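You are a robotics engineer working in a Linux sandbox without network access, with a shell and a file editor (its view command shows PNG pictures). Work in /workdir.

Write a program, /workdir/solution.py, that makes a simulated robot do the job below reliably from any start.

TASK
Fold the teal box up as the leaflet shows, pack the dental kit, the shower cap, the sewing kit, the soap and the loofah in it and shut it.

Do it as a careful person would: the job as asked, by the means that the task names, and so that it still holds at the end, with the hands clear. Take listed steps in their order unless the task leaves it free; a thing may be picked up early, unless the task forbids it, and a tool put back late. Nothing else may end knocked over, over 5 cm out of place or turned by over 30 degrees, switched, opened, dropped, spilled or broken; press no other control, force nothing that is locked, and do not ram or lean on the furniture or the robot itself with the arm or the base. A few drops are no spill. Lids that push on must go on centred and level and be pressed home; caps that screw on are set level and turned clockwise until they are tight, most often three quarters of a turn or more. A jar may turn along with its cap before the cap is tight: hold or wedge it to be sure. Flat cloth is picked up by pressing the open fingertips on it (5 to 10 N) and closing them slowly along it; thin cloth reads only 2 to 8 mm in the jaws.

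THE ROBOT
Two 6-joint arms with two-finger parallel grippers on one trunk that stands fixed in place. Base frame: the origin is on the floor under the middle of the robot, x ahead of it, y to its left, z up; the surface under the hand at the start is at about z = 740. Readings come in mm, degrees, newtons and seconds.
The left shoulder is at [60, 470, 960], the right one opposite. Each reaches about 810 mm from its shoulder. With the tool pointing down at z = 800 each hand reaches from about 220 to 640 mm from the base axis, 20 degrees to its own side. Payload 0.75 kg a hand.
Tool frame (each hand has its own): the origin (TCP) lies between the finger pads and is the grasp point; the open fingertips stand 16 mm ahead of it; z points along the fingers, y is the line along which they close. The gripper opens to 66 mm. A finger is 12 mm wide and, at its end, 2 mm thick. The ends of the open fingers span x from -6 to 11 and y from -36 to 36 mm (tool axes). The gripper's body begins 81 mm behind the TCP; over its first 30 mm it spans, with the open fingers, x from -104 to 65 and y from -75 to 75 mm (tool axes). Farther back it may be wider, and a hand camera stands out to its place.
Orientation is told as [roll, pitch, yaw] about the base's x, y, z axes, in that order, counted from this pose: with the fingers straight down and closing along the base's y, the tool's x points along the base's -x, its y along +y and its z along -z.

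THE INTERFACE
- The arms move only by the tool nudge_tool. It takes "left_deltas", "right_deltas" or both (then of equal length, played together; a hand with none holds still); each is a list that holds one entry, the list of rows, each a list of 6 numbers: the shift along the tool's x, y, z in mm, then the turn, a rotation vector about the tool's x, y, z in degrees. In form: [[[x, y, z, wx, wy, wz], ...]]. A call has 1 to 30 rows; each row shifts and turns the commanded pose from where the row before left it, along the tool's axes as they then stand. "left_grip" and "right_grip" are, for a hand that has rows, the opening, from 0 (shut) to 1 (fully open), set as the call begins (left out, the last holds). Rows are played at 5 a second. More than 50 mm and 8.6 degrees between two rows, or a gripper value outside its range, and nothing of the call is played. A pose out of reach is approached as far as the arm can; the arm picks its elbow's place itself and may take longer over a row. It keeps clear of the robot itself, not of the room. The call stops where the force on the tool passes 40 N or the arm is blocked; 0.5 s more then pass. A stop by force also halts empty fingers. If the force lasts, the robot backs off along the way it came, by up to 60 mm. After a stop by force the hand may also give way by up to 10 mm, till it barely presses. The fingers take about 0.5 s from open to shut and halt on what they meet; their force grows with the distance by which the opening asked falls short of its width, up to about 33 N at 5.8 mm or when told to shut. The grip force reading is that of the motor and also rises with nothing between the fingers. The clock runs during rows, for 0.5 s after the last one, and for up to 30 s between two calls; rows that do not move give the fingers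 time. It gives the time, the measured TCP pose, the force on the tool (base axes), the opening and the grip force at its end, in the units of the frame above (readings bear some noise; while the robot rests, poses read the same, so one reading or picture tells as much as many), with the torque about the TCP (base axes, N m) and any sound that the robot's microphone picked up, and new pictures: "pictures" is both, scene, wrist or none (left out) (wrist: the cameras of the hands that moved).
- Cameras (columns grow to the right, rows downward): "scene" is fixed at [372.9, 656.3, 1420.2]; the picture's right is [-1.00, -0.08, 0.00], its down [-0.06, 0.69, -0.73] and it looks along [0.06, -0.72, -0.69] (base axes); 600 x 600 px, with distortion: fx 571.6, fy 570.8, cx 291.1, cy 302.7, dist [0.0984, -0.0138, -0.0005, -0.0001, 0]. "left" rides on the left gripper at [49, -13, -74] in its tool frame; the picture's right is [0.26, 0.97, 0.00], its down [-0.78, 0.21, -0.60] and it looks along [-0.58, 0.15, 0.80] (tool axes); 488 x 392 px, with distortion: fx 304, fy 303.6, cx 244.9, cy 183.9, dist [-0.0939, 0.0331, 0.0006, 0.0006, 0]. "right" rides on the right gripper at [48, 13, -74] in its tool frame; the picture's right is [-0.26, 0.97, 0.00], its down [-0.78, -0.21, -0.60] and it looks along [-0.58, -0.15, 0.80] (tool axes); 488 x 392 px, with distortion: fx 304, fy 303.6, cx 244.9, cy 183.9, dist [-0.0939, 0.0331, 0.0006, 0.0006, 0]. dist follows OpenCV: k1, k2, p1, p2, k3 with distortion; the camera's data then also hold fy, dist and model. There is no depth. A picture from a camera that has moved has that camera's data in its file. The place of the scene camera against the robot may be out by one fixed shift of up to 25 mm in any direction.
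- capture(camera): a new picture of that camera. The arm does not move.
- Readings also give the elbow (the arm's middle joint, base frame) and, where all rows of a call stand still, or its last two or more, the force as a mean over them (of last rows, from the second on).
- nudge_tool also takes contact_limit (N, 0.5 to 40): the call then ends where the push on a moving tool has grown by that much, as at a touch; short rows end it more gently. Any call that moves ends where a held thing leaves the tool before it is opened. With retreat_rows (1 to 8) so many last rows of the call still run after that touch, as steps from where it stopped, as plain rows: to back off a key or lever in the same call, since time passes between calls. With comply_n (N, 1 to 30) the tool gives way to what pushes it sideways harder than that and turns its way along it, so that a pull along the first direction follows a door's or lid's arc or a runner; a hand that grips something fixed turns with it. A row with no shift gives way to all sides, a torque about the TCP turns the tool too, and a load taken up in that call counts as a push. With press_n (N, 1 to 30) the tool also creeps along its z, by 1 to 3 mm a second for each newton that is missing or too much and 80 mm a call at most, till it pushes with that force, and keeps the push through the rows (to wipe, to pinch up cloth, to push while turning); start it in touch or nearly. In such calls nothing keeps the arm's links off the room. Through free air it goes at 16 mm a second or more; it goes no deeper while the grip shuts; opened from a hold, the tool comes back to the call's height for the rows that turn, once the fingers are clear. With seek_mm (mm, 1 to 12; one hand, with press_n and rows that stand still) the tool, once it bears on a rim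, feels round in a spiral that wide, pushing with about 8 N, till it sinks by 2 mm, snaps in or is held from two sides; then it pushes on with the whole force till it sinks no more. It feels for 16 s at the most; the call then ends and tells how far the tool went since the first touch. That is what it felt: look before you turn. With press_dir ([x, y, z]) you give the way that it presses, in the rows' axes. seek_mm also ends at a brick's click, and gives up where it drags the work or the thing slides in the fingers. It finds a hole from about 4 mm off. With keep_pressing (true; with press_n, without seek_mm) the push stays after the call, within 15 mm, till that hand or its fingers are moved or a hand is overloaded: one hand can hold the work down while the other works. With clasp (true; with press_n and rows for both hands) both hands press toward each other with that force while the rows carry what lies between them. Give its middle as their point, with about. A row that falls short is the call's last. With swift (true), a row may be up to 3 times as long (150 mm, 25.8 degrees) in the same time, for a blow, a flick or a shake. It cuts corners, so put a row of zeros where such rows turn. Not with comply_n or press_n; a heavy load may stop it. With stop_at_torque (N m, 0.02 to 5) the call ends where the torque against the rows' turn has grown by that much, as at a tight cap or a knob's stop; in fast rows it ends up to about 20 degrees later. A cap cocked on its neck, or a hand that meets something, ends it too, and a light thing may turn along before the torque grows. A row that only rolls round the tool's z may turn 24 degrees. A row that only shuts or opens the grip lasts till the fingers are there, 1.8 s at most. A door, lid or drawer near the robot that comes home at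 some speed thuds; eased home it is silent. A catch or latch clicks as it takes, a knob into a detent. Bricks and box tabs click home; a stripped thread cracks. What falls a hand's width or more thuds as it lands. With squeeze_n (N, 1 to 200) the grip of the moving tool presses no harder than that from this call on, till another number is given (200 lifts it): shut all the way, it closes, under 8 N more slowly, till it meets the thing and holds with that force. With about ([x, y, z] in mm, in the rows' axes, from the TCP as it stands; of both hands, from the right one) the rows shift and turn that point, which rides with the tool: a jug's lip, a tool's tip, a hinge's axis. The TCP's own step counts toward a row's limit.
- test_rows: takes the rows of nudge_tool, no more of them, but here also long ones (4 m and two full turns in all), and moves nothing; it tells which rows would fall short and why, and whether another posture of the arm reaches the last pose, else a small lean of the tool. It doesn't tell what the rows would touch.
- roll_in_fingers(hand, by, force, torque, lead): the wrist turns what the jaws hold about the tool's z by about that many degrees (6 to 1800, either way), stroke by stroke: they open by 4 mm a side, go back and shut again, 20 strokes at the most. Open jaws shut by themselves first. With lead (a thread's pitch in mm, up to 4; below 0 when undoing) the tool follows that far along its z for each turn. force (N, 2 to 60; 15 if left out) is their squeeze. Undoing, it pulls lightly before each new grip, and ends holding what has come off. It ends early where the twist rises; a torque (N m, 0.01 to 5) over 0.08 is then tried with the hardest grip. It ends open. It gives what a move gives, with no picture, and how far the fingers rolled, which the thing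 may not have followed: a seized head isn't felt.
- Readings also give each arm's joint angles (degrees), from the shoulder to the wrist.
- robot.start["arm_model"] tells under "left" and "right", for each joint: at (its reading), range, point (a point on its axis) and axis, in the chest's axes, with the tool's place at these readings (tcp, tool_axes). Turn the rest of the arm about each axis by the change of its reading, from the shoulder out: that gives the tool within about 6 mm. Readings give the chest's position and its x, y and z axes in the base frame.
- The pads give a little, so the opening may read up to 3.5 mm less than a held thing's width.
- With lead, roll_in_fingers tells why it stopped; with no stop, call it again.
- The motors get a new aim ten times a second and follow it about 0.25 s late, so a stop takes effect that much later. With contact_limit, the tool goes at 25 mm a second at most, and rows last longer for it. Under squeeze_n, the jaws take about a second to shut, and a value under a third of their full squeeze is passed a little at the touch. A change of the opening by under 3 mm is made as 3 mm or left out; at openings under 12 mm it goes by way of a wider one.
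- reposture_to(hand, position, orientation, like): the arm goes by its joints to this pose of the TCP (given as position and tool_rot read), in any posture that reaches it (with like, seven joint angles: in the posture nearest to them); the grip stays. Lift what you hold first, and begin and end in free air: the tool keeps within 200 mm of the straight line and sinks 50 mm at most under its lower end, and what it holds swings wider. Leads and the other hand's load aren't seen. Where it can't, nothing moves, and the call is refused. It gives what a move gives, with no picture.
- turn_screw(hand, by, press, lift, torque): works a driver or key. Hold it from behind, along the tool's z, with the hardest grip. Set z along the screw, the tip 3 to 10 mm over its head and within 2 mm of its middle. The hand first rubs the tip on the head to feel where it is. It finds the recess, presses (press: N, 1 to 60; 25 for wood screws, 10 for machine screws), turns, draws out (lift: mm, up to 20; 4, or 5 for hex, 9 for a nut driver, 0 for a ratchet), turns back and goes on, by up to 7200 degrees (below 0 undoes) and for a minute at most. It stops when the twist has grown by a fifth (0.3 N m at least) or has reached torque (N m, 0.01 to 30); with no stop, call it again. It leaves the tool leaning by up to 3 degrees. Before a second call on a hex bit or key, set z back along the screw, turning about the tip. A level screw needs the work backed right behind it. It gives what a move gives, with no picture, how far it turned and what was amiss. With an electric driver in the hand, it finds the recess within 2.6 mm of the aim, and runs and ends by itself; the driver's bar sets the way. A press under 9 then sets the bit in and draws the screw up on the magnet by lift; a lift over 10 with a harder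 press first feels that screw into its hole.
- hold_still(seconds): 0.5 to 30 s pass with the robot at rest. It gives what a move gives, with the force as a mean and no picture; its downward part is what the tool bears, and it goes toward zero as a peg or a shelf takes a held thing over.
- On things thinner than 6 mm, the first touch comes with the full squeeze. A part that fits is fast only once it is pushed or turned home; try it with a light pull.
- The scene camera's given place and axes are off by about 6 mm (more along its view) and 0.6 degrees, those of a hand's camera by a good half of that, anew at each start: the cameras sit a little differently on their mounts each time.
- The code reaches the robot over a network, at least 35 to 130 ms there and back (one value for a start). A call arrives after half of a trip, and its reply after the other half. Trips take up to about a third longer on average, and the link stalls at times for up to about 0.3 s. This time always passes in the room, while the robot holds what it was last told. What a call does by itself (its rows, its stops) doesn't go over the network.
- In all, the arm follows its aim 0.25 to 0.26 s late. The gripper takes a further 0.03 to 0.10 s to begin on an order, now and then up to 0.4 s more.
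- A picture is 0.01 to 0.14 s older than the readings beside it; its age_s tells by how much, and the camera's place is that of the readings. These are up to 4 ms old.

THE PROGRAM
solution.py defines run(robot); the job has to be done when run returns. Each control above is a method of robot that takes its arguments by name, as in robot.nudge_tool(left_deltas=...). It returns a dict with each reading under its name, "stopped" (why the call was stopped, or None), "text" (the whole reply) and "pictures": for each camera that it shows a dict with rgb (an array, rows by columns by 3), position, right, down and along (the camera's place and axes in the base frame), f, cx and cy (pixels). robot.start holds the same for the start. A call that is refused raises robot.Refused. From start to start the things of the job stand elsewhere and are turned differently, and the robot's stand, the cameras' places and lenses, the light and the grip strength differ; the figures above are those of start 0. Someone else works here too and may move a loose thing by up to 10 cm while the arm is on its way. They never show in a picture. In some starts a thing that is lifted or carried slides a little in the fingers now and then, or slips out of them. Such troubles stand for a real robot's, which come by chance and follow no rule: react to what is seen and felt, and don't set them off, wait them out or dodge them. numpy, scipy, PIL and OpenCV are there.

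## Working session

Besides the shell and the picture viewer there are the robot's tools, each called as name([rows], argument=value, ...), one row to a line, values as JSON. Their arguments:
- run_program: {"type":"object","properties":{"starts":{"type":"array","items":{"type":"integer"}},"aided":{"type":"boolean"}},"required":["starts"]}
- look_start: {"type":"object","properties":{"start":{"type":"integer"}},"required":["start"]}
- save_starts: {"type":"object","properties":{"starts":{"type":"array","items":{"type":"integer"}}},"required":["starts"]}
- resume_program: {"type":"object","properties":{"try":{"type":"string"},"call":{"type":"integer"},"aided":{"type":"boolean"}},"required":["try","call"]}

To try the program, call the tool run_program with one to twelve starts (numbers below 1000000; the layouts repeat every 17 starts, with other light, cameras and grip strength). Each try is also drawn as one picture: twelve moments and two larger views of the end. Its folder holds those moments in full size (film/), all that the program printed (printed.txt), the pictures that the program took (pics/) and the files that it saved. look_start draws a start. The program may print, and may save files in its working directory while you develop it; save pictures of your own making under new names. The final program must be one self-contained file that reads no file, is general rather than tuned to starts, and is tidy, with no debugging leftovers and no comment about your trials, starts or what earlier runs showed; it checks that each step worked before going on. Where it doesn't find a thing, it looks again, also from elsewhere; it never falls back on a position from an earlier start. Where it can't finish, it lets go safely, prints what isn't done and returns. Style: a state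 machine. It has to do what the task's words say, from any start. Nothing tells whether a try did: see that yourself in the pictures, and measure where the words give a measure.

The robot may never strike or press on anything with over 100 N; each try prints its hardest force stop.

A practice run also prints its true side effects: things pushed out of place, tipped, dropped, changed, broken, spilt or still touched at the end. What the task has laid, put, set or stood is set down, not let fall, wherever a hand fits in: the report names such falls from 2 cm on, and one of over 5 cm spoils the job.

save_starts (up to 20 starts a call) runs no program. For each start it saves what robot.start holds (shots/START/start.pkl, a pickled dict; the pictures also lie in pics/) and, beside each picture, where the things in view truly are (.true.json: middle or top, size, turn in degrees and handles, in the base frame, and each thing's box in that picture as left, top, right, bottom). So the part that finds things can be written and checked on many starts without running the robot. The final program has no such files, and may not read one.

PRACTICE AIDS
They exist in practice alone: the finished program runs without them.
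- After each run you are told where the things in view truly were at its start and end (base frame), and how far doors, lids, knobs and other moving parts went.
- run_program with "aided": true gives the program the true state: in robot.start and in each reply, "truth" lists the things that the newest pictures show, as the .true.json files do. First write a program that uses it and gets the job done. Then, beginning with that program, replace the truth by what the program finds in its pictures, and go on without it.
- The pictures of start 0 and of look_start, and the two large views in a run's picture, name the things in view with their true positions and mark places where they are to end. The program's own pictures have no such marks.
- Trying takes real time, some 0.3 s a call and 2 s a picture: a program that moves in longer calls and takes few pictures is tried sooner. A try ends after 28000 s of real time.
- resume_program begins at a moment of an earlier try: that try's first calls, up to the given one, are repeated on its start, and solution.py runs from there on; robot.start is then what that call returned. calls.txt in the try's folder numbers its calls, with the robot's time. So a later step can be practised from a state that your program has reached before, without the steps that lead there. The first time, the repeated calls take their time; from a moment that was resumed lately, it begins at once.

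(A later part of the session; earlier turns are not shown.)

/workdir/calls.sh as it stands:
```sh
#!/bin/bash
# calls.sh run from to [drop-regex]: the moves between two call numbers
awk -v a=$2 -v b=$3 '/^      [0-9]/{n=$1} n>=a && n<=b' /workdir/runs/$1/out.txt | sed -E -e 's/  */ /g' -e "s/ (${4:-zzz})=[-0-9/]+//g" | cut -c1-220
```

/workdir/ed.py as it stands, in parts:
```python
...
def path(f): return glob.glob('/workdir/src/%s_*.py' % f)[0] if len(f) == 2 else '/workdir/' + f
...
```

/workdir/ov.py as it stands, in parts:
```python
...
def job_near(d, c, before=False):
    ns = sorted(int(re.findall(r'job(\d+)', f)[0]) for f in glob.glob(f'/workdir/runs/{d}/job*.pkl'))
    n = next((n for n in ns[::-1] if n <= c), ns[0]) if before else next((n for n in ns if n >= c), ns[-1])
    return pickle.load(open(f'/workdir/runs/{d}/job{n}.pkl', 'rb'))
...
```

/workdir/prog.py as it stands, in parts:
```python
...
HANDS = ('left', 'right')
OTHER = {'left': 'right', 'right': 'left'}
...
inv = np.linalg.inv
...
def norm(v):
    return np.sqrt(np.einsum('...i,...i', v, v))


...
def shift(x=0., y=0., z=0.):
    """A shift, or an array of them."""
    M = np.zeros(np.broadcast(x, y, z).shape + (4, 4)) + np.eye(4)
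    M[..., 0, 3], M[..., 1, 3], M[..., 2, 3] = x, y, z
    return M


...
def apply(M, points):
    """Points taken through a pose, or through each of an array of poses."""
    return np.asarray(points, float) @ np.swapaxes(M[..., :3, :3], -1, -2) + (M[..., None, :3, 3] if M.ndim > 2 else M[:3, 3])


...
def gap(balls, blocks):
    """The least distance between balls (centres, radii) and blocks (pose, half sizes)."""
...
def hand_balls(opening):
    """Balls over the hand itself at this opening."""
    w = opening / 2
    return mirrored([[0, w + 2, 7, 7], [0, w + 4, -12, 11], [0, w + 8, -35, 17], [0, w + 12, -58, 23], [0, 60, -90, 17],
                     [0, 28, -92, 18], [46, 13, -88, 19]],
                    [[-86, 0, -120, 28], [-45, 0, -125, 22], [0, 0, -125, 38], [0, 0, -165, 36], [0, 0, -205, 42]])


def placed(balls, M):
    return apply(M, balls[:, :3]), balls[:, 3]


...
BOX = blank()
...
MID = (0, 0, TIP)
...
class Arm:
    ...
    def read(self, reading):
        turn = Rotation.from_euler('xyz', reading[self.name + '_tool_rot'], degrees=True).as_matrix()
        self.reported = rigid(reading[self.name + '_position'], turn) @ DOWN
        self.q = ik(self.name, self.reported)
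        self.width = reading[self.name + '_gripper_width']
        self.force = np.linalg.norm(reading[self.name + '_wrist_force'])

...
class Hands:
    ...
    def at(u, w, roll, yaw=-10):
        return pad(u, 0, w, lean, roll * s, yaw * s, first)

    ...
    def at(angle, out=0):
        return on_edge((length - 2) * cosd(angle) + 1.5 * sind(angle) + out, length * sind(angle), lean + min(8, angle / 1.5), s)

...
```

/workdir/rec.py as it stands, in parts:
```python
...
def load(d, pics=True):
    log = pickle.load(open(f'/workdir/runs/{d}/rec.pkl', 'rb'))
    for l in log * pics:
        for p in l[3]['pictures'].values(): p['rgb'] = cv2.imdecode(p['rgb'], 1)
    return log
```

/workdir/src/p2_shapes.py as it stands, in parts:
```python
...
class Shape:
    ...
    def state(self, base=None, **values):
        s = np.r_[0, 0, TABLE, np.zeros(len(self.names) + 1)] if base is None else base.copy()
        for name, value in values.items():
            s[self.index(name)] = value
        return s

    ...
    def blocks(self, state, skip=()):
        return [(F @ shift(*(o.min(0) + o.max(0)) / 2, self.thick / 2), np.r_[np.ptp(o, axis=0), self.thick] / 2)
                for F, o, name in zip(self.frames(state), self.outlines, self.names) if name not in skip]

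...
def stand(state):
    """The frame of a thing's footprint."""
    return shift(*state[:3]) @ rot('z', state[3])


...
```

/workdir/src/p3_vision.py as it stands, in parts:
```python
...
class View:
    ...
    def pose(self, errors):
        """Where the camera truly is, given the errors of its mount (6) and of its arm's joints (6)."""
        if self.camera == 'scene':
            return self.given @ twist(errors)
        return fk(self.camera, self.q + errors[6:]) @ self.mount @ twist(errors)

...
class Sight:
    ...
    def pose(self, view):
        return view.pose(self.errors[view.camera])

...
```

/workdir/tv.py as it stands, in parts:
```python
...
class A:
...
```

```bash
cd /workdir && ./calls.sh 076_start0 281 406 'R|L|rbe|lbe|rfe|lfe' | cut -c1-200
```

```text
 282 L[1 -85 83] e[1 -3 -2] F[-2 0 3] g0 369,161,742/164/0 fr=90 to=81 in=98
 see 284 box [368. 159.1 163.2 0. ] err [-1. -1.9] -0.8 tilt 0 moved 1 fr=89/90 to=87/81 in=100/98
 286 L[-1 0 84] e[3 0 -1] F[1 6 1] g0 369,161,742/164/0 fr=90 to=81 in=98
 287 L[-1 1 64] e[3 1 -1] F[0 -2 4] g0 369,161,742/164/0 fr=90 to=81 in=98
 288 L[-1 1 54] e[3 1 -1] F[1 -1 5] g0 369,161,741/164/0 fr=90 to=81 in=98
 289 L[-1 1 54] e[3 1 -1] F[2 4 18] g0 369,161,742/164/0 fr=90 to=81 in=98
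 290 L[-1 1 53] e[3 1 -2] F[0 3 28] g0 369,161,742/164/0 fr=90 to=85 in=94
 291 L[-1 -1 63] e[2 -1 -2] F[0 1 -4] g0 368,161,742/164/0 fr=90 to=85 in=94
 292 L[0 -1 109] e[3 0 -1] F[0 0 -5] g0 368,161,742/164/0 fr=90 to=85 in=94
 293 L[11 -154 214] e[4 -2 -4] F[-8 1 -1] g66 R[151 90 217] e[2 -1 -2] F[1 9 0] g66 368,161,742/164/0 fr=90 to=85 in=94
 see 297 box [367. 159.5 163.6 0. ] err [-1. -1.5] -0.4 tilt 0 moved 2 fr=88/90 to=95/85 in=92/94
== 297 t504 real680 fold back left margin 28
 298 L[3 -104 96] e[3 1 -1] F[-2 0 2] g0 R[-1 118 32] e[-1 2 -4] F[0 1 3] g0 368,161,742/164/0 fr=90 to=85 in=94
 see 302 box [366.7 159.4 163.7 0. ] err [-1.3 -1.6] -0.3 tilt 0 moved 1 fr=90/90 to=90/85 in=90/94
 303 R[-2 116 7] e[-2 0 1] F[0 5 4] g0 368,161,742/164/0 fr=90 to=85 in=94
 304 R[-2 116 4] e[-1 0 -2] F[2 4 25] g0 368,161,741/164/0 fr=90 to=85 in=94
 306 L[-191 -2 95] e[0 -1 -1] F[0 8 -3] g0 R[30 1 4] e[0 1 -3] F[0 -1 21] g0 368,161,741/164/0 fr=90 to=85 in=94
 307 L[-191 -2 37] e[0 -1 0] F[0 -5 3] g0 R[30 1 4] e[0 1 -3] F[1 -1 21] g0 368,161,741/164/0 fr=90 to=85 in=94
 308 L[-177 -2 35] e[-1 -1 -2] F[-2 7 -5] g0 R[30 1 4] e[0 1 -3] F[1 -2 23] g0 368,161,741/164/0 fr=90 to=85 in=94
 309 L[-175 -2 36] e[0 -1 0] F[-7 5 0] g0 R[30 1 4] e[0 1 -3] F[9 -1 23] g0 368,161,742/164/1 fr=90 to=85 in=94
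 310 L[-160 -2 81] e[0 -1 0] F[-7 -1 -4] g0 R[30 1 4] e[0 1 -3] F[9 -2 23] g0 367,158,765/164/16 fr=90 to=85 in=94 ba=16
 311 L[-125 1 130] e[-2 1 0] F[-4 3 -1] g0 R[30 1 4] e[0 1 -3] F[4 0 22] g0 364,147,790/164/34 fr=90 to=85 in=94 ba=34
 312 L[-74 1 164] e[-2 2 -1] F[-8 -9 11] g0 R[30 1 4] e[0 1 -3] F[1 -1 20] g0 359,128,811/164/53 fr=90 to=85 in=94 ba=54
 313 L[-13 1 180] e[-2 1 0] F[-4 -5 9] g0 R[30 1 4] e[0 1 -3] F[1 -1 21] g0 351,102,825/164/74 fr=90 to=85 in=94 ba=74
 314 L[39 1 176] e[-2 1 1] F[-2 -5 8] g0 R[30 1 4] e[0 1 -3] F[-5 -1 22] g0 345,78,828/164/90 fr=90 to=85 in=94 ba=90
 315 L[40 1 176] e[-4 1 1] F[-4 -5 12] g0 R[30 1 4] e[0 1 -3] F[-3 -1 21] g0 344,77,828/164/91 fr=90 to=85 in=94 ba=91
 316 L[-41 1 175] e[2 2 1] F[2 8 6] g0 R[30 1 4] e[0 1 -3] F[1 -1 22] g0 355,114,820/164/65 fr=90 to=85 in=94 ba=65
 317 L[-100 1 150] e[-1 1 0] F[-3 0 7] g0 R[30 1 4] e[0 1 -3] F[3 -1 21] g0 362,138,801/164/44 fr=90 to=85 in=94 ba=44
 318 L[-109 0 157] e[-1 1 -1] F[1 0 -4] g0 R[30 1 4] e[0 1 -3] F[-3 -1 18] g0 364,147,791/164/35 fr=90 to=85 in=94 ba=35
 319 L[-123 1 219] e[-3 2 -2] F[1 0 -5] g0 R[30 1 4] e[0 1 -3] F[-3 0 19] g0 364,147,791/164/35 fr=90 to=85 in=94 ba=35
 320 R[-2 117 5] e[-2 0 -2] F[0 2 0] g0 364,148,789/165/33 fr=90 to=85 in=94 ba=34
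 321 R[-1 116 69] e[-1 0 -3] F[-2 -5 -6] g0 366,166,762/165/14 to=85 ba=25 li=-3
 322 L[96 -37 277] e[1 -1 0] F[-9 1 1] g66 R[113 214 156] e[1 2 0] F[-1 -8 -3] g66 366,166,762/165/14 fr=90 to=85 in=94 ba=25 li=-3
 see 325 box [366. 168.6 165.1 14. ] err [-0. 2.6] 0.1 tilt 14 moved 10 fr=90/90 to=90/85 in=90/94 ba=14/25 li=0/-3
== 325 t541 real729 fold back left margin 28
 326 L[3 -93 140] e[3 -3 -2] F[-1 0 2] g0 R[1 118 35] e[1 2 -2] F[0 7 4] g0 366,166,762/165/14 fr=90 to=85 in=94 ba=25 li=-3
 see 329 box [365.3 171.6 167.2 15. ] err [-0.7 5.6] 2.2 tilt 14 moved 7 fr=90/90 to=90/85 in=90/94 ba=15/25 li=0/-3
 330 R[0 116 6] e[0 0 0] F[3 5 4] g0 365,162,774/165/22 fr=90 to=85 in=94 ba=25 li=-3
 331 R[0 116 4] e[0 0 -3] F[4 10 25] g0 365,160,778/165/25 fr=90 to=85 in=94 ba=25
 333 L[-177 -2 141] e[-2 -3 -1] F[0 8 -2] g0 R[29 0 4] e[0 0 -3] F[8 -3 27] g0 365,160,778/165/25 fr=90 to=85 in=94 ba=25
 334 L[-177 -2 82] e[-2 -3 0] F[-1 2 2] g0 R[29 0 4] e[0 0 -3] F[8 -3 27] g0 365,160,778/165/25 fr=90 to=85 in=94 ba=25
 335 L[-159 2 77] e[1 1 -1] F[-1 -4 2] g0 R[29 0 4] e[0 0 -3] F[9 -3 26] g0 365,160,778/165/25 fr=90 to=85 in=94 ba=25
 336 L[-153 1 78] e[7 0 0] F[-7 -6 4] g0 R[29 0 4] e[0 0 -3] F[15 -4 25] g0 365,160,778/165/25 fr=90 to=85 in=94 ba=25
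 337 L[-114 -2 130] e[7 -1 -1] F[-1 1 -3] g0 R[29 0 4] e[0 0 -3] F[7 -3 23] g0 360,142,804/165/46 fr=90 to=85 in=94 ba=46
 338 L[-64 -4 162] e[6 -2 -3] F[-6 -8 8] g0 R[29 0 4] e[0 0 -3] F[4 -1 20] g0 354,119,820/165/66 fr=90 to=85 in=94 ba=66
 339 L[-5 -6 176] e[5 -3 -3] F[-4 -8 7] g0 R[29 0 4] e[0 0 -3] F[4 -2 22] g0 346,90,828/165/86 fr=90 to=85 in=94 ba=86
 340 L[38 -2 177] e[-4 3 1] F[-11 -11 14] g0 R[30 0 5] e[0 0 -2] F[6 -2 27] g0 343,78,830/165/94 fr=90 to=85 in=94 ba=92 li=3
 341 L[41 -2 176] e[-4 3 2] F[-8 -7 17] g0 R[30 0 5] e[0 0 -1] F[7 -2 26] g0 343,77,830/165/95 fr=90 to=86 in=94 ba=92 li=3
 342 L[-39 1 172] e[1 3 -3] F[3 9 3] g0 R[30 0 4] e[0 0 -3] F[3 -2 21] g0 353,115,822/165/68 fr=90 to=86 in=94 ba=68
 343 L[-92 -1 149] e[5 0 -1] F[2 9 0] g0 R[30 0 4] e[1 0 -2] F[1 -1 19] g0 359,139,807/165/49 fr=90 to=86 in=94 ba=49
 344 L[-104 2 158] e[2 3 0] F[1 1 -4] g0 R[30 0 4] e[1 0 -3] F[1 -2 21] g0 362,149,796/165/39 fr=90 to=86 in=94 ba=40
 345 L[-117 1 222] e[2 1 0] F[1 1 -5] g0 R[30 0 4] e[1 0 -3] F[1 -1 21] g0 362,149,796/165/39 fr=90 to=86 in=94 ba=40
 346 R[-1 116 5] e[-1 0 -1] F[2 5 3] g0 363,152,793/166/37 fr=90 to=86 in=94 ba=39 li=-2
 347 R[-2 117 69] e[-2 1 -3] F[-3 -7 -6] g0 366,169,768/166/18 fr=90 to=86 ba=29 li=-3
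 348 L[89 -40 277] e[1 1 0] F[-6 2 -1] g66 R[117 208 155] e[-3 3 -1] F[-1 -7 -3] g66 366,169,768/166/18 fr=90 to=86 in=94 ba=29 li=-3
 see 351 box [366.9 174.2 166. 18.6] err [0.9 5.2] 0.0 tilt 18 moved 5 fr=90/90 to=90/86 in=90/94 ba=19/29 li=0/-3
== 351 t574 real778 fold back left margin 28
 352 L[0 -84 156] e[0 0 0] F[0 0 3] g0 R[-3 121 36] e[-3 5 -1] F[0 6 4] g0 366,169,768/166/18 fr=90 to=86 in=94 ba=29 li=-3
 see 356 box [367.8 175. 167.1 19. ] err [1.8 6. ] 1.1 tilt 18 moved 3 fr=90/90 to=90/86 in=90/94 ba=19/29 li=0/-3
 357 R[1 116 7] e[1 0 0] F[2 4 4] g0 365,165,780/166/27 fr=90 to=86 in=94 ba=29 li=-3
 358 R[1 116 4] e[1 0 -2] F[0 3 24] g0 364,163,784/166/29 fr=90 to=86 in=94 ba=29
 360 L[-168 -1 156] e[0 -1 0] F[-1 8 -2] g0 R[29 -1 4] e[0 -1 -3] F[2 0 22] g0 364,163,784/166/29 fr=90 to=86 in=94 ba=29
 361 L[-166 -2 95] e[2 -2 -1] F[-1 2 3] g0 R[29 -1 4] e[0 -1 -3] F[1 -1 21] g0 364,163,784/166/29 fr=90 to=86 in=94 ba=29
 362 L[-154 1 91] e[-2 1 1] F[-1 -5 3] g0 R[29 -1 4] e[0 -1 -3] F[2 -1 22] g0 364,163,784/166/29 fr=90 to=86 in=94 ba=29
 363 L[-147 -1 90] e[5 0 -1] F[-6 -4 5] g0 R[30 -1 4] e[0 -1 -3] F[6 -2 20] g0 364,163,784/166/29 fr=90 to=86 in=94 ba=29
 364 L[-116 -3 129] e[4 -2 -2] F[-1 2 -3] g0 R[30 -1 4] e[0 -1 -3] F[8 -2 23] g0 361,148,803/166/46 fr=90 to=86 in=94 ba=46
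 365 L[-70 -5 160] e[-1 -3 -5] F[-4 -6 2] g0 R[30 -1 4] e[0 -1 -3] F[0 -1 17] g0 355,127,819/166/64 fr=90 to=86 in=94 ba=64
 366 L[-10 -7 176] e[-1 -3 -4] F[-5 -8 5] g0 R[29 -1 4] e[0 -1 -3] F[6 -1 22] g0 348,98,828/166/84 fr=90 to=86 in=94 ba=84
 STOP stopped in row 6 (right hand): the force on the tool passed its limit at 40 N (the readings are from after the stop); the commanded pose is now the measured one
 367 L[33 -2 176] e[0 0 0] F[5 5 6] g0 R[30 0 4] e[0 0 0] F[1 0 0] g0 346,86,829/166/92 fr=90 to=86 in=94 ba=91
 368 L[35 -1 176] e[-8 3 1] F[-6 -5 7] g0 R[31 0 5] e[1 0 -2] F[-7 1 2] g0 346,85,829/166/92 fr=90 to=86 in=94 ba=91
 369 L[36 -2 177] e[-10 3 2] F[-6 -7 5] g0 R[31 0 5] e[1 0 -2] F[-7 2 3] g0 346,84,829/166/93 fr=90 to=86 in=94 ba=91 li=2
 370 L[-41 -7 174] e[-1 -4 0] F[3 9 0] g0 R[33 0 4] e[3 0 -2] F[-8 2 2] g0 356,125,818/166/63 fr=90 to=86 in=94 ba=63
 371 L[-94 -6 153] e[3 -4 3] F[0 1 3] g0 R[33 0 4] e[3 0 -2] F[-5 1 4] g0 362,150,799/166/41 fr=90 to=86 in=94 ba=41
 372 L[-107 -2 164] e[-2 0 5] F[1 0 -5] g0 R[33 0 4] e[3 0 -2] F[-7 2 4] g0 362,150,798/166/41 fr=90 to=86 in=94 ba=41
 373 L[-121 -4 228] e[-3 -3 7] F[0 0 -5] g0 R[33 0 4] e[3 0 -2] F[-8 2 3] g0 362,150,798/166/41 fr=90 to=86 in=94 ba=41
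 374 R[1 118 7] e[1 2 1] F[0 -3 -6] g0 362,155,794/167/36 fr=90 to=86 in=94 ba=39 li=-3
 375 R[-2 113 79] e[-2 -3 7] F[-3 -6 -6] g0 371,180,768/166/18 to=86 ba=29 li=-3
 376 L[90 -44 283] e[2 -3 6] F[-7 1 1] g66 R[117 204 166] e[-2 -1 10] F[-1 -8 -4] g66 371,180,768/166/18 fr=89 to=86 in=94 ba=29 li=-3
 see 381 box [372.4 184.2 166.3 18.3] err [1.4 4.2] 0.3 tilt 18 moved 11 fr=90/89 to=90/86 in=90/94 ba=18/29 li=0/-3
== 381 t609 real831 fold back left margin 28
 382 L[-2 -84 153] e[-2 0 -2] F[-1 0 4] g0 R[-1 116 37] e[-1 0 1] F[3 9 3] g0 371,180,768/166/18 fr=89 to=86 in=94 ba=29 li=-3
 see 385 box [371.5 184.2 167.5 18.1] err [0.5 4.2] 1.5 tilt 18 moved 4 fr=90/89 to=90/86 in=90/94 ba=18/29 li=0/-3
 386 R[0 117 6] e[0 1 0] F[2 7 5] g0 369,173,784/166/29 fr=89 to=86 in=94 ba=30
 387 R[0 116 5] e[0 0 -1] F[1 3 22] g0 369,172,785/166/30 fr=89 to=86 in=94 ba=30
 389 L[-168 2 153] e[1 2 -2] F[-1 7 -2] g0 R[29 0 5] e[0 0 -1] F[2 -1 20] g0 369,172,785/166/30 fr=89 to=86 ba=30
 390 L[-168 -1 93] e[1 -2 -2] F[0 1 2] g0 R[29 0 5] e[0 0 -1] F[2 0 21] g0 369,172,785/166/30 fr=89 to=86 ba=30
 391 L[-155 -1 88] e[-2 -1 -2] F[0 -3 3] g0 R[29 0 5] e[0 0 -1] F[2 -2 21] g0 369,172,785/166/30 fr=89 to=86 ba=30
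 392 L[-148 -4 88] e[5 -4 -2] F[-4 4 4] g0 R[29 0 5] e[0 0 -1] F[7 0 23] g0 369,172,785/166/30 fr=89 to=86 ba=30
 393 L[-114 -6 130] e[8 -5 -1] F[0 0 -6] g0 R[29 0 5] e[-1 0 -1] F[3 1 22] g0 365,155,806/166/49 fr=89 to=86 ba=48
 394 L[-66 -8 161] e[4 -6 -4] F[-2 -1 -2] g0 R[29 0 5] e[0 0 -1] F[1 1 22] g0 359,132,822/166/68 fr=89 to=86 ba=68
 395 L[-10 -10 174] e[0 -6 -5] F[-3 -9 7] g0 R[29 0 5] e[0 0 -1] F[4 -1 22] g0 353,105,828/166/87 fr=89 to=86 ba=87
 STOP stopped in row 5 (left hand): the force on the tool passed its limit at 40 N (the readings are from after the stop); the commanded pose is now the measured one
 396 L[36 -10 183] e[0 0 0] F[-2 -2 1] g0 R[30 1 8] e[0 0 0] F[3 0 1] g0 352,101,830/166/85 fr=90 to=86 ba=83 li=2
back: stopped in row 5 (left hand): the force on the tool passed its limit at 40 N (the readings are from after the stop); the commanded pose is now the measured one
 397 L[10 124 185] e[0 1 2] F[-1 1 0] g14 353,103,828/166/84 fr=90 to=86 ba=84
 398 L[11 123 207] e[0 0 4] F[-1 0 -6] g14 365,158,781/167/27 fr=90 to=86 ba=37
 400 R[0 116 10] e[0 -1 2] F[-1 -3 -4] g0 363,151,792/167/35 fr=90 to=86 ba=36
 401 R[-2 114 82] e[-1 -3 9] F[0 -1 -5] g0 363,151,792/167/35 fr=90 to=86 ba=36
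 402 L[66 -5 196] e[0 -1 -2] F[-6 2 -2] g66 R[49 119 322] e[3 1 7] F[0 -1 -4] g66 363,151,792/167/35 fr=90 to=86 ba=36
 see 406 box [365.9 163.7 166.1 35. ] err [ 2.9 12.7] -0.9 tilt 35 moved 22 fr=90/90 to=90/86 in=90/94 ba=35/36
== end 406 t638 real871 ['back', 'front', 'inner', 'left', 'left_back_ear', 'left_front_ear', 'right', 'right_back_ear', 'right_front_ear', 'tabs']
```

```bash
cd /workdir && ./calls.sh 076_start15 276 330 'R|L|rbe|lbe|rfe|lfe' | cut -c1-170; ./calls.sh 076_start2 340 356 'R|L|rbe|lbe|rfe|lfe|fr' | cut -c1-170
```

```text
 277 L[298 375 171] e[0 -1 -3] F[-7 4 0] g0 R[-39 -81 88] e[1 1 3] F[-9 -1 1] g0 407,18,742/38/0 fr=90 to=80 in=99
 see 279 box [399.6 17.5 37.9 0. ] err [-7.4 -0.5] -0.1 tilt 0 moved 3 fr=90/90 to=91/80 in=98/99
 281 R[-2 -23 82] e[1 -2 -3] F[-2 13 -2] g0 407,18,742/38/0 fr=90 to=80 in=99
 282 R[-2 -22 65] e[0 0 0] F[0 0 3] g0 407,18,742/38/0 fr=90 to=80 in=99
 283 R[-1 -23 55] e[1 -2 0] F[-1 1 2] g0 407,18,742/38/0 fr=90 to=80 in=99
 284 R[-1 -23 54] e[1 -2 -1] F[0 0 16] g0 407,18,742/38/0 fr=90 to=80 in=99
 285 R[-1 -23 54] e[1 -2 -1] F[0 3 25] g0 407,18,742/38/0 fr=90 to=80 in=99
 286 R[0 -23 62] e[2 -1 -3] F[0 2 -5] g0 406,17,742/38/0 fr=90 to=80 in=99
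 287 R[-1 -23 108] e[2 -2 -2] F[0 1 -4] g0 406,17,742/38/0 fr=90 to=80 in=99
 288 L[82 123 215] e[0 1 -2] F[-6 8 -2] g66 R[-46 -209 195] e[-3 -1 2] F[2 0 -4] g66 406,17,742/38/0 fr=90 to=80 in=99
 see 291 box [398. 16.8 37.8 0. ] err [-8. -0.2] -0.2 tilt 0 moved 2 fr=88/90 to=94/80 in=90/99
== 291 t486 real658 fold back right margin 28
 292 L[-19 120 30] e[-1 4 -6] F[1 -4 0] g0 R[-36 -107 99] e[-1 -2 3] F[-9 0 2] g0 406,17,742/38/0 fr=90 to=80 in=99
 see 296 box [399.6 17.5 38.3 0. ] err [-6.4 0.5] 0.3 tilt 0 moved 2 fr=90/90 to=90/80 in=90/99
 297 L[-18 118 7] e[0 2 1] F[-1 6 4] g0 406,17,742/38/0 fr=90 to=80 in=99
 298 L[-19 118 4] e[-1 2 -2] F[0 8 27] g0 406,17,741/38/0 fr=90 to=80 in=99
 300 R[-192 2 97] e[-2 1 1] F[1 9 1] g0 L[31 -16 4] e[2 1 -2] F[7 1 27] g0 406,17,741/38/0 fr=90 to=80 in=99
 301 R[-192 2 39] e[-1 2 3] F[1 6 3] g0 L[31 -16 4] e[2 1 -2] F[8 0 27] g0 406,17,741/38/0 fr=90 to=80 in=99
 302 R[-174 2 33] e[0 2 -4] F[-2 -11 -5] g0 L[31 -16 4] e[2 1 -2] F[7 0 28] g0 406,17,741/38/0 fr=90 to=80 in=99
 303 R[-173 2 32] e[1 2 -4] F[-8 -3 0] g0 L[31 -16 4] e[2 1 -1] F[19 0 30] g0 406,17,742/38/0 fr=90 to=80 in=99
 304 R[-161 2 74] e[-1 2 -6] F[-8 -9 -2] g0 L[30 -16 5] e[0 1 -1] F[15 -1 21] g0 405,18,762/38/14 fr=90 to=80 in=99 ba=14
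 305 R[-125 1 127] e[-2 1 -3] F[-7 2 0] g0 L[28 -16 5] e[-1 1 -1] F[10 1 20] g0 398,27,788/38/32 fr=90 to=80 in=99 ba=32
 306 R[-75 1 163] e[-4 0 -2] F[-5 -2 3] g0 L[28 -16 5] e[-1 1 -1] F[9 -1 21] g0 386,43,810/38/52 fr=90 to=80 in=99 ba=52
 307 R[-6 0 180] e[5 0 0] F[-4 9 11] g0 L[28 -16 5] e[-1 1 -1] F[5 0 17] g0 367,67,825/38/75 fr=90 to=80 in=99 ba=75
 308 R[42 0 175] e[1 -1 0] F[-4 10 12] g0 L[28 -16 4] e[-1 1 -1] F[1 0 16] g0 353,86,828/38/91 fr=90 to=80 in=99 ba=91
 309 R[43 -1 175] e[-1 -1 1] F[-5 11 13] g0 L[28 -16 4] e[-1 1 -1] F[1 1 17] g0 352,86,828/38/91 fr=90 to=80 in=99 ba=91
 310 R[-42 0 175] e[0 0 0] F[-1 -9 7] g0 L[28 -16 4] e[-1 1 -1] F[6 2 18] g0 377,54,819/38/64 fr=90 to=80 in=99 ba=64
 311 R[-100 1 148] e[-1 1 -2] F[-3 0 6] g0 L[28 -16 5] e[-1 1 -1] F[6 2 18] g0 392,35,801/38/43 fr=90 to=80 in=99 ba=43
 312 R[-107 -1 153] e[0 -1 -5] F[1 -1 -3] g0 L[28 -16 4] e[-1 1 -1] F[3 1 20] g0 396,29,792/38/35 fr=90 to=80 in=99 ba=36
 313 R[-121 -2 216] e[-1 -2 -5] F[0 -2 -3] g0 L[28 -16 4] e[-1 1 -1] F[4 2 20] g0 396,29,792/38/35 fr=90 to=80 in=99 ba=36
 314 L[-19 115 5] e[-1 -1 -1] F[-1 3 4] g0 396,29,792/38/35 fr=90 to=80 in=99 ba=36
 315 L[-21 118 67] e[-3 2 -3] F[0 0 -4] g0 397,29,792/38/35 fr=90 to=80 in=99 ba=36
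 316 L[-60 123 223] e[-2 3 -1] F[-1 -4 -4] g66 R[-120 18 198] e[-4 2 -4] F[4 2 0] g66 397,29,792/38/35 fr=90 to=80 in=99 ba=36
 see 320 box [398.5 16.4 37.9 34.4] err [ 1.5 -12.6] -0.1 tilt 35 moved 2 fr=90/90 to=90/80 in=90/99 ba=34/36
== 320 t525 real710 fold right_wing left margin 28
 321 L[118 249 48] e[-3 4 -2] F[-1 3 2] g66 397,29,792/38/35 fr=90 to=80 in=99 ba=36
 323 R[-63 198 34] e[-3 3 -2] F[0 -1 3] g0 397,29,792/38/35 to=80 ba=36
 see 326 box [399.4 17.1 38.1 32.5] err [ 2.4 -11.9] 0.1 tilt 35 moved 1 fr=90/90 to=90/80 in=90/99 ba=32/36
 327 R[-61 198 7] e[-1 3 1] F[-10 -5 3] g0 397,29,792/38/35 ba=36
 328 R[-62 197 2] e[-2 2 -3] F[4 2 21] g0 397,29,791/38/35 ba=35
 330 L[23 15 48] e[-1 3 -2] F[1 -3 -4] g66 R[-159 -36 2] e[-2 2 -3] F[3 1 22] g0 397,29,791/38/35 ba=35
 340 L[42 -1 175] e[0 0 0] F[-4 -7 13] g0 R[30 0 3] e[0 0 -3] F[-2 0 21] g0 371,101,828/165/91 to=90 in=89 ba=91
 341 L[44 0 175] e[-1 0 0] F[-5 -8 13] g0 R[30 0 3] e[0 0 -3] F[0 0 21] g0 370,100,828/165/91 to=90 in=89 ba=91
 342 L[-40 -1 174] e[2 0 -1] F[0 9 2] g0 R[30 0 3] e[0 0 -2] F[0 1 21] g0 381,139,819/165/64 to=90 in=89 ba=64
 343 L[-97 -1 149] e[1 -1 -1] F[-1 1 6] g0 R[30 0 3] e[0 0 -3] F[4 0 24] g0 387,162,802/165/44 to=90 in=89 ba=44
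 344 L[-106 -2 159] e[1 -1 1] F[1 0 -5] g0 R[30 0 3] e[0 0 -2] F[1 -1 20] g0 390,170,791/165/35 to=90 in=89 ba=35
 345 L[-120 -1 223] e[0 0 1] F[1 0 -4] g0 R[30 0 3] e[0 0 -2] F[1 1 20] g0 390,170,791/165/35 to=90 in=89 ba=35
 346 R[0 116 3] e[0 0 -2] F[0 3 3] g0 390,171,791/165/35 to=90 in=89 ba=35
 347 R[1 117 67] e[1 1 -4] F[0 -1 -4] g0 390,171,791/165/35 to=90 in=89 ba=35
 348 L[94 -36 278] e[1 0 1] F[-2 0 -4] g66 R[45 121 312] e[0 0 -2] F[0 -1 -4] g66 390,171,791/165/35 to=90 in=89 ba=35
 see 351 box [402.9 184. 164.5 33.6] err [12.9 13. ] -0.5 tilt 35 moved 2 to=90/90 in=90/89 ba=34/35
== 351 t586 real798 fold left_wing right margin 27
 352 L[63 194 35] e[3 -1 0] F[5 -4 3] g0 390,171,791/165/35 ba=35
 353 R[-120 245 53] e[1 1 4] F[7 13 1] g66 390,171,791/165/35 ba=35
 see 356 box [401.9 180.9 164.4 31.6] err [11.9 9.9] -0.6 tilt 35 moved 3 to=90/90 in=90/89 ba=32/35
```

```bash
cd /workdir && cat rec.py tv.py sh.py | head -120; cat > /tmp/a.py <<'E'
import sys; sys.path.insert(0,'/workdir')
import rec, ov, devjob
from tv import *
np.set_printoptions(precision=2, suppress=True, linewidth=200)
for d,c,cj in (('076_start0',320,297),('076_start15',314,291),('076_start2',346,324)):
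    L=rec.load(d,False); J=ov.job_near(d,cj)
    r=L[ov.at(L,c)][3]; box=BOX.state(J['box'],back=35,tilt=35)
    h=min(HANDS,key=lambda h:r[h+'_position'][2])
    a=J['hands'].arm[h]; a.read(r); M=a.pose()
    print(d,h,(inv(stand(box))@M)[:3,:3].T.ravel())
    print([round(float(gap(placed(hand_balls(0),shift(z=z)@M),BOX.blocks(box,['back'])))) for z in range(0,70,10)])
E
python3 /tmp/a.py
```

```text
"""Development wrapper: records replies, logs truth, saves and resumes the job."""
import sys, pickle, time, cv2, numpy as np, traceback
np.set_printoptions(precision=1, suppress=True, linewidth=220)
class Rec:
    def __init__(s, robot):
        s.robot, s.start, s.Refused, s.log, s.truth, s.calls, s.t0 = robot, robot.start, robot.Refused, [], {}, 0, time.time()
        s.seen = []; s.keep('start', {}, robot.start)
    def keep(s, name, args, r):
        s.now = {t['name'].replace('teal box ', ''): t for t in r.get('truth') or []}; s.truth.update(s.now)
        pics = {c: dict(p, rgb=cv2.imencode('.png', p['rgb'])[1]) for c, p in (r.get('pictures') or {}).items()}
        s.log.append((s.calls, name, args, dict(r, pictures=pics), time.time() - s.t0))
    def __getattr__(s, name):
        def call(**args):
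            r = getattr(s.robot, name)(**args); s.calls += 1; s.keep(name, args, r); return r
        return call
    def dump(s): pickle.dump(s.log, open('rec.pkl', 'wb')); pickle.dump(s.seen, open('seen.pkl', 'wb'))
def load(d, pics=True):
    log = pickle.load(open(f'/workdir/runs/{d}/rec.pkl', 'rb'))
    for l in log * pics:
        for p in l[3]['pictures'].values(): p['rgb'] = cv2.imdecode(p['rgb'], 1)
    return log
from prog import *
import pickle, time
from PIL import Image
np.set_printoptions(precision=1, suppress=True, linewidth=200)
class A:
    def __init__(s, h, r):
        s.reported = rigid(r[h + '_position'], Rotation.from_euler('xyz', r[h + '_tool_rot'], degrees=True).as_matrix()) @ DOWN; s.q = ik(h, s.reported)
def start_views(n):
    r = pickle.load(open(f'/workdir/shots/{n}/start.pkl', 'rb'))
    return [View(c, p, None if c == 'scene' else A(c, r)) for c, p in r['pictures'].items()]
def draw(S, v, things, verdict=False):
    im = v.rgb.astype(np.uint8).copy(); pose = S.pose(v)
    if verdict is not False: w = v.painted(verdict)[1]; im[w > 0] = (0, 255, 0); im[w == 0] //= 3
    for shape, st in things:
        F = shape.frames(st); n, out = shape.silhouette(F, pose[:3, 3])
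        for u in v.project(pose, shape.rim_points(F)[n]):
            if abs(u).max() < 1e4: cv2.circle(im, (int(u[0] * 8 + .5), int(u[1] * 8 + .5)), 7, (255, 0, 0), -1, cv2.LINE_AA, 3)
    return im
def tile(ims, cols=4, k=1., out='/workdir/v/a.png'):
    h, w = int(392 * k), int(488 * k); W = np.zeros((h * -(-len(ims) // cols), w * cols, 3), np.uint8)
    for i, im in enumerate(ims):
        s = min(h / im.shape[0], w / im.shape[1]); im = cv2.resize(im, None, fx=s, fy=s, interpolation=cv2.INTER_AREA)[:h, :w]
        W[i // cols * h:i // cols * h + im.shape[0], i % cols * w:i % cols * w + im.shape[1]] = im
    Image.fromarray(W).save(out)
if __name__ == '__main__':
    from world import BOX as BX, LEAF
    ims = []
    for n in range(17):
        V = start_views(n); S = Sight(); t = time.time()
        l, sc = S.find_leaflet(V, np.array([650, 50, TABLE, -90.]), 560, 90); t1 = time.time()
        b, sb = S.find(BOX, V, BOX.state(x=380, y=50), 330, 180, 22)
        print(n, l[[0, 1, 3]] - LEAF[n], round(sc, 2), '%.1fs' % (t1 - t), b[[0, 1, 3]] - BX[n], round(sb, 2), '%.1fs' % (time.time() - t1))
        ims.append(draw(S, [v for v in V if v.camera == 'scene'][0], [(BOX, b)], BOX.paint))
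    tile(ims, 6, .65)
import rec, sys, numpy as np
from prog import *
L = rec.load(sys.argv[1], False); lines = {int(l.split()[0]): l for l in open(f'/workdir/runs/{sys.argv[1]}/out.txt') if l.startswith('      ') and l.split()[0].isdigit()}
import re
for l in L:
    if int(sys.argv[2]) <= l[0] <= int(sys.argv[3]) and l[0] in lines:
        T = {t['name'].replace('teal box ', ''): t for t in l[3].get('truth') or []}
        b = T.get('teal box'); F = inv(shift(*b['centre'][:2], 740) @ rot('z', b['yaw']))
        if 'lid' not in T: continue
        p = apply(F, T['lid']['pivot']); m = re.findall(r'[LR]\[.*?g\d+', lines[l[0]])
        print(l[0], *m[:2 if '-h' in sys.argv else 1], '%d,%d/%d/%d' % (*b['centre'][:2], b['yaw'], b['tilt']), 'ba=%.0f' % atand(p[2] - 1.5, p[1] - 86.5), *['%s=%.1f' % (s, T[k]['now']) for s, k in (('li', 'lid'), ('fl', 'lid flap'), ('rw', 'right lid wing'), ('lw', 'left lid wing')) if k in T], *[x for x in l[3]['text'].split('\n') if 'heard' in x])
076_start0 right [ 1.    0.   -0.    0.   -0.65  0.76  0.   -0.76 -0.65]
[6, 14, 22, 31, 35, 38, 42]
076_start15 left [-0.58 -0.58  0.57 -0.71  0.7  -0.   -0.4  -0.41 -0.82]
[13, 19, 21, 19, 21, 25, 32]
076_start2 right [ 0.   -0.82  0.57 -1.   -0.    0.    0.   -0.57 -0.82]
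[13, 18, 26, 32, 34, 36, 41]
```

```bash
cd /workdir && ./calls.sh 076_start1 108 150 'rbe|lbe|rfe|lfe' | cut -c1-170; cat hold.py
```

```text
 109 L[-134 -62 46] e[0 1 -3] F[6 -3 -4] g66 R[59 -110 40] e[-1 0 3] F[-3 -8 4] g0 434,229,742/-17/0 R=89
 see 112 box [437.5 229.1 -17.3 0. ] err [3.5 0.1] -0.3 tilt 0 moved 1 R=90/89
 113 R[58 -111 9] e[-2 -1 2] F[-4 -7 5] g0 434,229,742/-17/0 R=89
 114 R[58 -112 3] e[-2 -2 -4] F[-2 -2 22] g0 434,229,742/-17/0 R=89
 116 L[32 11 47] e[-1 -1 -2] F[0 0 -4] g66 R[-160 61 3] e[2 2 -4] F[2 2 23] g0 434,229,742/-17/0 R=89
 117 L[28 12 14] e[-1 1 -2] F[4 -2 3] g66 R[-160 61 3] e[2 2 -4] F[2 3 24] g0 434,229,742/-17/0 R=89
 118 L[28 11 4] e[0 -1 0] F[4 -3 3] g66 R[-160 61 3] e[2 2 -4] F[3 3 23] g0 434,228,742/-17/0 R=89
 119 L[28 11 4] e[0 -1 0] F[4 -3 12] g66 R[-160 61 3] e[2 2 -4] F[2 1 22] g0 434,228,742/-17/0 R=89
 120 L[28 11 4] e[6 -1 0] F[10 -5 11] g66 R[-160 61 3] e[2 2 -4] F[2 2 22] g0 434,228,742/-17/0 R=89
 121 L[19 11 4] e[1 0 0] F[16 -4 12] g66 R[-159 62 2] e[2 4 -5] F[-5 0 22] g0 435,228,742/-18/0 R=89
 122 L[19 12 4] e[1 0 -1] F[18 -6 7] g66 R[-159 62 2] e[2 4 -5] F[-7 1 23] g0 435,228,742/-18/0 R=89 L=2
 123 L[19 13 5] e[1 0 -1] F[15 -5 5] g66 R[-159 62 2] e[2 4 -5] F[-6 3 23] g0 435,228,742/-18/0 R=89 L=4
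 124 L[18 2 6] e[0 1 0] F[17 -6 1] g66 R[-159 62 2] e[2 4 -5] F[-7 3 25] g0 435,228,742/-18/0 R=89 L=6
 125 L[-6 3 50] e[-4 0 1] F[5 0 -5] g66 R[-159 62 2] e[2 4 -5] F[-4 3 23] g0 435,228,742/-18/0 R=89 L=60
 126 L[-24 8 47] e[-2 0 1] F[10 -4 3] g66 R[-159 62 2] e[2 3 -5] F[-5 -2 23] g0 435,228,742/-18/0 R=89 L=80
 127 L[-52 9 46] e[-3 0 0] F[8 -1 2] g66 R[-159 62 2] e[2 3 -4] F[-2 3 24] g0 435,228,742/-18/0 R=89 L=118
 128 L[-63 9 40] e[1 0 2] F[2 3 8] g66 R[-159 62 2] e[2 3 -5] F[-7 -7 20] g0 435,228,742/-18/0 R=89 L=139
 STOP stopped in row 3 (left hand): the force on the tool passed its limit at 48 N (the readings are from after the stop); the commanded pose is now the measured one
 129 L[-64 10 40] e[0 0 0] F[4 -2 6] g66 R[-159 61 3] e[0 0 0] F[0 -1 1] g0 435,228,741/-18/0 R=89 L=143
 130 L[-70 11 37] e[0 2 10] F[13 -4 35] g66 R[-163 62 2] e[-1 4 -5] F[-2 -1 12] g0 439,226,741/-18/0 R=89 L=150
 131 L[-27 9 51] e[-3 1 4] F[-7 4 -3] g66 R[-163 62 2] e[-1 4 -4] F[-1 1 15] g0 439,226,742/-18/0 R=89 L=84
 132 L[-27 9 112] e[-3 1 5] F[0 -1 -4] g66 R[-163 62 2] e[-1 4 -4] F[0 0 14] g0 439,226,742/-18/0 R=89 L=83
 133 R[61 -110 7] e[1 0 0] F[1 3 -5] g0 441,230,743/-18/1 fr=2 R=89 L=83
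 134 R[61 -108 80] e[1 2 8] F[5 11 -6] g0 441,229,794/-18/12 fr=2 R=89 L=83
 135 L[-129 8 222] e[2 1 4] F[1 0 -5] g66 441,228,793/-18/12 fr=2 R=89 L=83
 STOP stopped in row 9 (right hand): the arm was blocked (hand on something outside); the commanded pose is now the measured one
 137 R[-70 -170 162] e[0 0 0] F[0 -8 1] g66 317,175,840/-15/27 fr=2 to=2 ba=2 R=89 L=87
Trouble: stopped in row 9 (right hand): the arm was blocked (hand on something outside); the commanded pose is now the measured one
 138 L[-129 7 223] e[1 0 1] F[-4 1 -2] g66 319,177,839/-16/27 fr=2 ba=2 R=89 L=85
 139 L[-130 8 239] e[0 1 -3] F[1 -1 -4] g66 319,177,839/-16/27 fr=2 ba=2 R=89 L=85
 140 R[-70 -160 170] e[-2 7 9] F[-1 -9 -1] g66 323,185,844/-17/27 fr=2 ba=2 R=89 L=83
 141 R[-70 -162 185] e[-1 5 4] F[1 3 -5] g66 325,181,856/-17/29 fr=2 ba=2 R=89 L=83
== 142 t271 real349 review
 143 L[-51 41 214] e[1 0 -4] F[-6 3 -1] g66 R[-109 -204 204] e[31 0 2] F[7 11 1] g66 269,149,874/-10/31 R=89
 see 147 box [367.5 147.5 -1. 0. ] err [99.5 -1.5] 9.0 tilt 31 moved 118 R=90/89 L=85/83
== 147 t273 real361 move_box
 148 L[103 1 83] e[1 1 -2] F[-7 6 2] g36 276,145,803/-25/17 ba=2 R=86 L=83
 see 150 box [289. 133.6 -21.4 0. ] err [ 13. -11.4] 3.6 tilt 17 moved 101 R=83/86 L=86/83
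Trouble: the box has moved
import rec, re, sys
from prog import *
from tv import A
np.set_printoptions(precision=2,suppress=True)
for d in sys.argv[1:]:
  L=rec.load(d,False); T=open(f'runs/{d}/out.txt').read()
  S=[(int(m[1]),m[2].split()) for m in re.finditer(r'== (\d+) t\S+ real\S+ (.*)',T)]+[(len(L)-1,['end'])]
  for (a,w),(b,_) in zip(S,S[1:]):
    if w[0]!='fold': continue
    h=OTHER[w[2]]; R=[l[3] for l in L[a+1:b] if h+'_position' in l[3] and l[3][h+'_wrist_force'][2]>12 and l[3][h+'_gripper_width']<3]
    if len(R)<3: continue
    P=np.array([A(h,r).reported for r in R]); F=np.array([r[h+'_wrist_force'] for r in R]); tip=apply(P,[MID])[:,0]
    print(d[4:],a,w[1][:12].ljust(12),'down',-P[0,2,:2],'slip %.0f'%norm(tip-tip[0]).max(),'dF %.0f'%norm((F-F[0])[:,:2]).max(),'N %.0f'%F[:,2].mean(),'r %.0f'%norm(tip[0,:2]-SHOULDER[h][:2]))
```

```bash
cd /workdir && cat > hold.py <<'E'
import rec, re, sys, glob, os
from prog import *
from tv import A
np.set_printoptions(precision=2,suppress=True)
rows=[]
for d in sorted(os.path.basename(f) for p in sys.argv[1:] for f in glob.glob('runs/'+p+'*')):
  try: L=rec.load(d,False); T=open(f'runs/{d}/out.txt').read()
  except Exception: continue
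  S=[(int(m[1]),m[2].split()) for m in re.finditer(r'== (\d+) t\S+ real\S+ (.*)',T)]+[(L[-1][0],['end'])]
  for (a,w),(b,_) in zip(S,S[1:]):
    if w[0]!='fold' or not isinstance(L[0][0],int): continue
    h=OTHER[w[2]]; part=[l for l in L if a<l[0]<b and h+'_position' in l[3]]
    I=[i for i,l in enumerate(part) if l[3][h+'_wrist_force'][2]>12 and l[3][h+'_gripper_width']<3]; R=[part[i][3] for i in I]
    if len(R)<3: continue
    P=np.array([A(h,r).reported for r in R]); F=np.array([r[h+'_wrist_force'] for r in R]); tip=apply(P,[MID])[:,0]
    box=lambda l:next((t for t in l[3].get('truth') or [] if t['name']=='teal box'),None)
    up=next((i for i in range(I[-1],len(part)) if A(h,part[i][3]).reported[2,3]>P[0,2,3]+35),None)
    b0,b1=box(part[I[-1]]),up and box(part[up])
    lift=(norm(np.subtract(b1['centre'],b0['centre'])),b1['tilt']-b0['tilt']) if b0 and b1 else (-1,0)
    rows.append((round(np.degrees(np.arccos(-P[0,2,2]))/5)*5,round(P[0,2,0],1),'%-12s %3d %-8s x_up %5.2f y_up %5.2f slip %2.0f sink %.1f Fz %.0f/%.0f Fxy %.0f moved %.0f tilt %.0f'%(d,a,w[1][:8],P[0,2,0],abs(P[0,2,1]),norm(tip-tip[0]).max(),tip[0,2]-tip[:,2].min(),F[:,2].mean(),F[:,2].max(),norm((F-F[0])[:,:2]).max(),*lift),lift))
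import itertools
for k,g in itertools.groupby(sorted(rows),lambda r:r[:2]):
    g=list(g); bad=[r for r in g if r[3][0]>2.5 or abs(r[3][1])>0]
    print('tilt',k[0],'x_up',k[1],'n',len(g),'bad',len(bad))
    for r in bad: print('     ',r[2])
E
python3 hold.py 06 07
```

```text
tilt 0 x_up 0.0 n 66 bad 9
      060_start0   233 inner    x_up  0.03 y_up  0.02 slip  0 sink 0.0 Fz 24/27 Fxy 7 moved 8 tilt 0
      061_start4   239 inner    x_up  0.03 y_up  0.01 slip  1 sink 0.3 Fz 14/16 Fxy 9 moved 9 tilt 0
      063_start7   425 flap     x_up -0.01 y_up  0.02 slip 10 sink 0.1 Fz 27/28 Fxy 13 moved 29 tilt -19
      066_start0   417 flap     x_up  0.02 y_up  0.01 slip  9 sink 0.2 Fz 26/29 Fxy 10 moved 5 tilt 0
      066_start0   446 flap     x_up  0.02 y_up  0.02 slip  8 sink 0.0 Fz 26/29 Fxy 10 moved 5 tilt -1
      066_start0   477 flap     x_up  0.02 y_up  0.01 slip  8 sink 0.3 Fz 25/28 Fxy 10 moved 8 tilt 1
      066_start4   223 inner    x_up -0.03 y_up  0.01 slip  0 sink 0.2 Fz 22/23 Fxy 6 moved 6 tilt 0
      067_start0   271 inner    x_up -0.01 y_up  0.03 slip  1 sink 0.1 Fz 23/25 Fxy 24 moved 4 tilt 0
      067_start7   323 inner    x_up  0.03 y_up  0.01 slip  0 sink 0.1 Fz 21/23 Fxy 8 moved 4 tilt 0
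tilt 5 x_up -0.1 n 2 bad 0
tilt 5 x_up 0.0 n 31 bad 0
tilt 5 x_up 0.1 n 3 bad 1
      066_start2   266 inner    x_up  0.06 y_up  0.01 slip  0 sink 0.0 Fz 32/36 Fxy 4 moved 3 tilt 0
tilt 15 x_up 0.3 n 2 bad 0
tilt 20 x_up -0.3 n 1 bad 0
tilt 20 x_up 0.0 n 14 bad 2
      060_start2   158 right_fr x_up  0.02 y_up  0.31 slip  0 sink 0.0 Fz 17/17 Fxy 1 moved 36 tilt 0
      076_start2    21 right    x_up  0.01 y_up  0.31 slip  1 sink 0.1 Fz 24/27 Fxy 21 moved 4 tilt 0
tilt 20 x_up 0.3 n 14 bad 3
      063_start7   348 left_win x_up  0.33 y_up  0.02 slip  0 sink 0.1 Fz 26/30 Fxy 7 moved 33 tilt -17
      067_start4   446 right_wi x_up  0.35 y_up  0.01 slip  0 sink 0.0 Fz 23/25 Fxy 15 moved 1 tilt -1
      076_start2   351 left_win x_up  0.31 y_up  0.03 slip  2 sink 0.2 Fz 24/27 Fxy 7 moved 1 tilt -1
tilt 20 x_up 0.4 n 15 bad 2
      066_start4   191 front    x_up  0.37 y_up  0.03 slip 10 sink 0.1 Fz 24/30 Fxy 15 moved 3 tilt 0
      067_start4   374 left_win x_up  0.36 y_up  0.01 slip  2 sink 0.3 Fz 22/27 Fxy 13 moved 1 tilt -1
tilt 25 x_up 0.0 n 1 bad 0
tilt 25 x_up 0.4 n 3 bad 0
tilt 35 x_up 0.0 n 25 bad 0
tilt 35 x_up 0.5 n 5 bad 0
tilt 35 x_up 0.6 n 25 bad 5
      063_start7   319 right_wi x_up  0.58 y_up  0.02 slip  1 sink 0.2 Fz 21/24 Fxy 10 moved 36 tilt -18
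      067_start4   600 shut     x_up  0.58 y_up  0.01 slip  3 sink 0.3 Fz 21/23 Fxy 11 moved 40 tilt 20
      076_start0   381 back     x_up  0.59 y_up  0.02 slip  0 sink 0.0 Fz 22/23 Fxy 4 moved 59 tilt -52
      076_start15  398 flap     x_up  0.58 y_up  0.04 slip  1 sink 0.2 Fz 22/24 Fxy 8 moved 2 tilt -1
      076_start2   261 inner    x_up  0.58 y_up  0.00 slip  1 sink 0.1 Fz 24/28 Fxy 3 moved 3 tilt 0
tilt 50 x_up -0.8 n 1 bad 0
tilt 50 x_up -0.0 n 3 bad 3
      076_start0   297 back     x_up -0.01 y_up  0.75 slip  1 sink 0.5 Fz 21/25 Fxy 8 moved 35 tilt -21
      076_start0   325 back     x_up -0.01 y_up  0.75 slip  1 sink 0.1 Fz 24/27 Fxy 9 moved 35 tilt -21
      076_start0   351 back     x_up -0.01 y_up  0.75 slip  0 sink 0.3 Fz 21/24 Fxy 5 moved 104 tilt -66
tilt 50 x_up 0.1 n 1 bad 1
      076_start1   108 left     x_up  0.07 y_up  0.76 slip  4 sink 1.1 Fz 21/25 Fxy 13 moved 52 tilt 12
tilt 55 x_up -0.8 n 1 bad 0
tilt 60 x_up -0.0 n 3 bad 3
      069_start4   600 shut     x_up -0.04 y_up  0.87 slip  1 sink 0.0 Fz 23/32 Fxy 7 moved 43 tilt 0
      070_start4   600 shut     x_up  0.05 y_up  0.87 slip  1 sink 0.4 Fz 20/23 Fxy 5 moved 41 tilt 0
      072_start4   600 shut     x_up  0.05 y_up  0.87 slip  1 sink 0.0 Fz 19/20 Fxy 6 moved 39 tilt 0
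tilt 60 x_up 0.9 n 2 bad 1
      068_start4   600 shut     x_up  0.88 y_up  0.05 slip  2 sink 0.6 Fz 21/24 Fxy 8 moved 3 tilt 0
```

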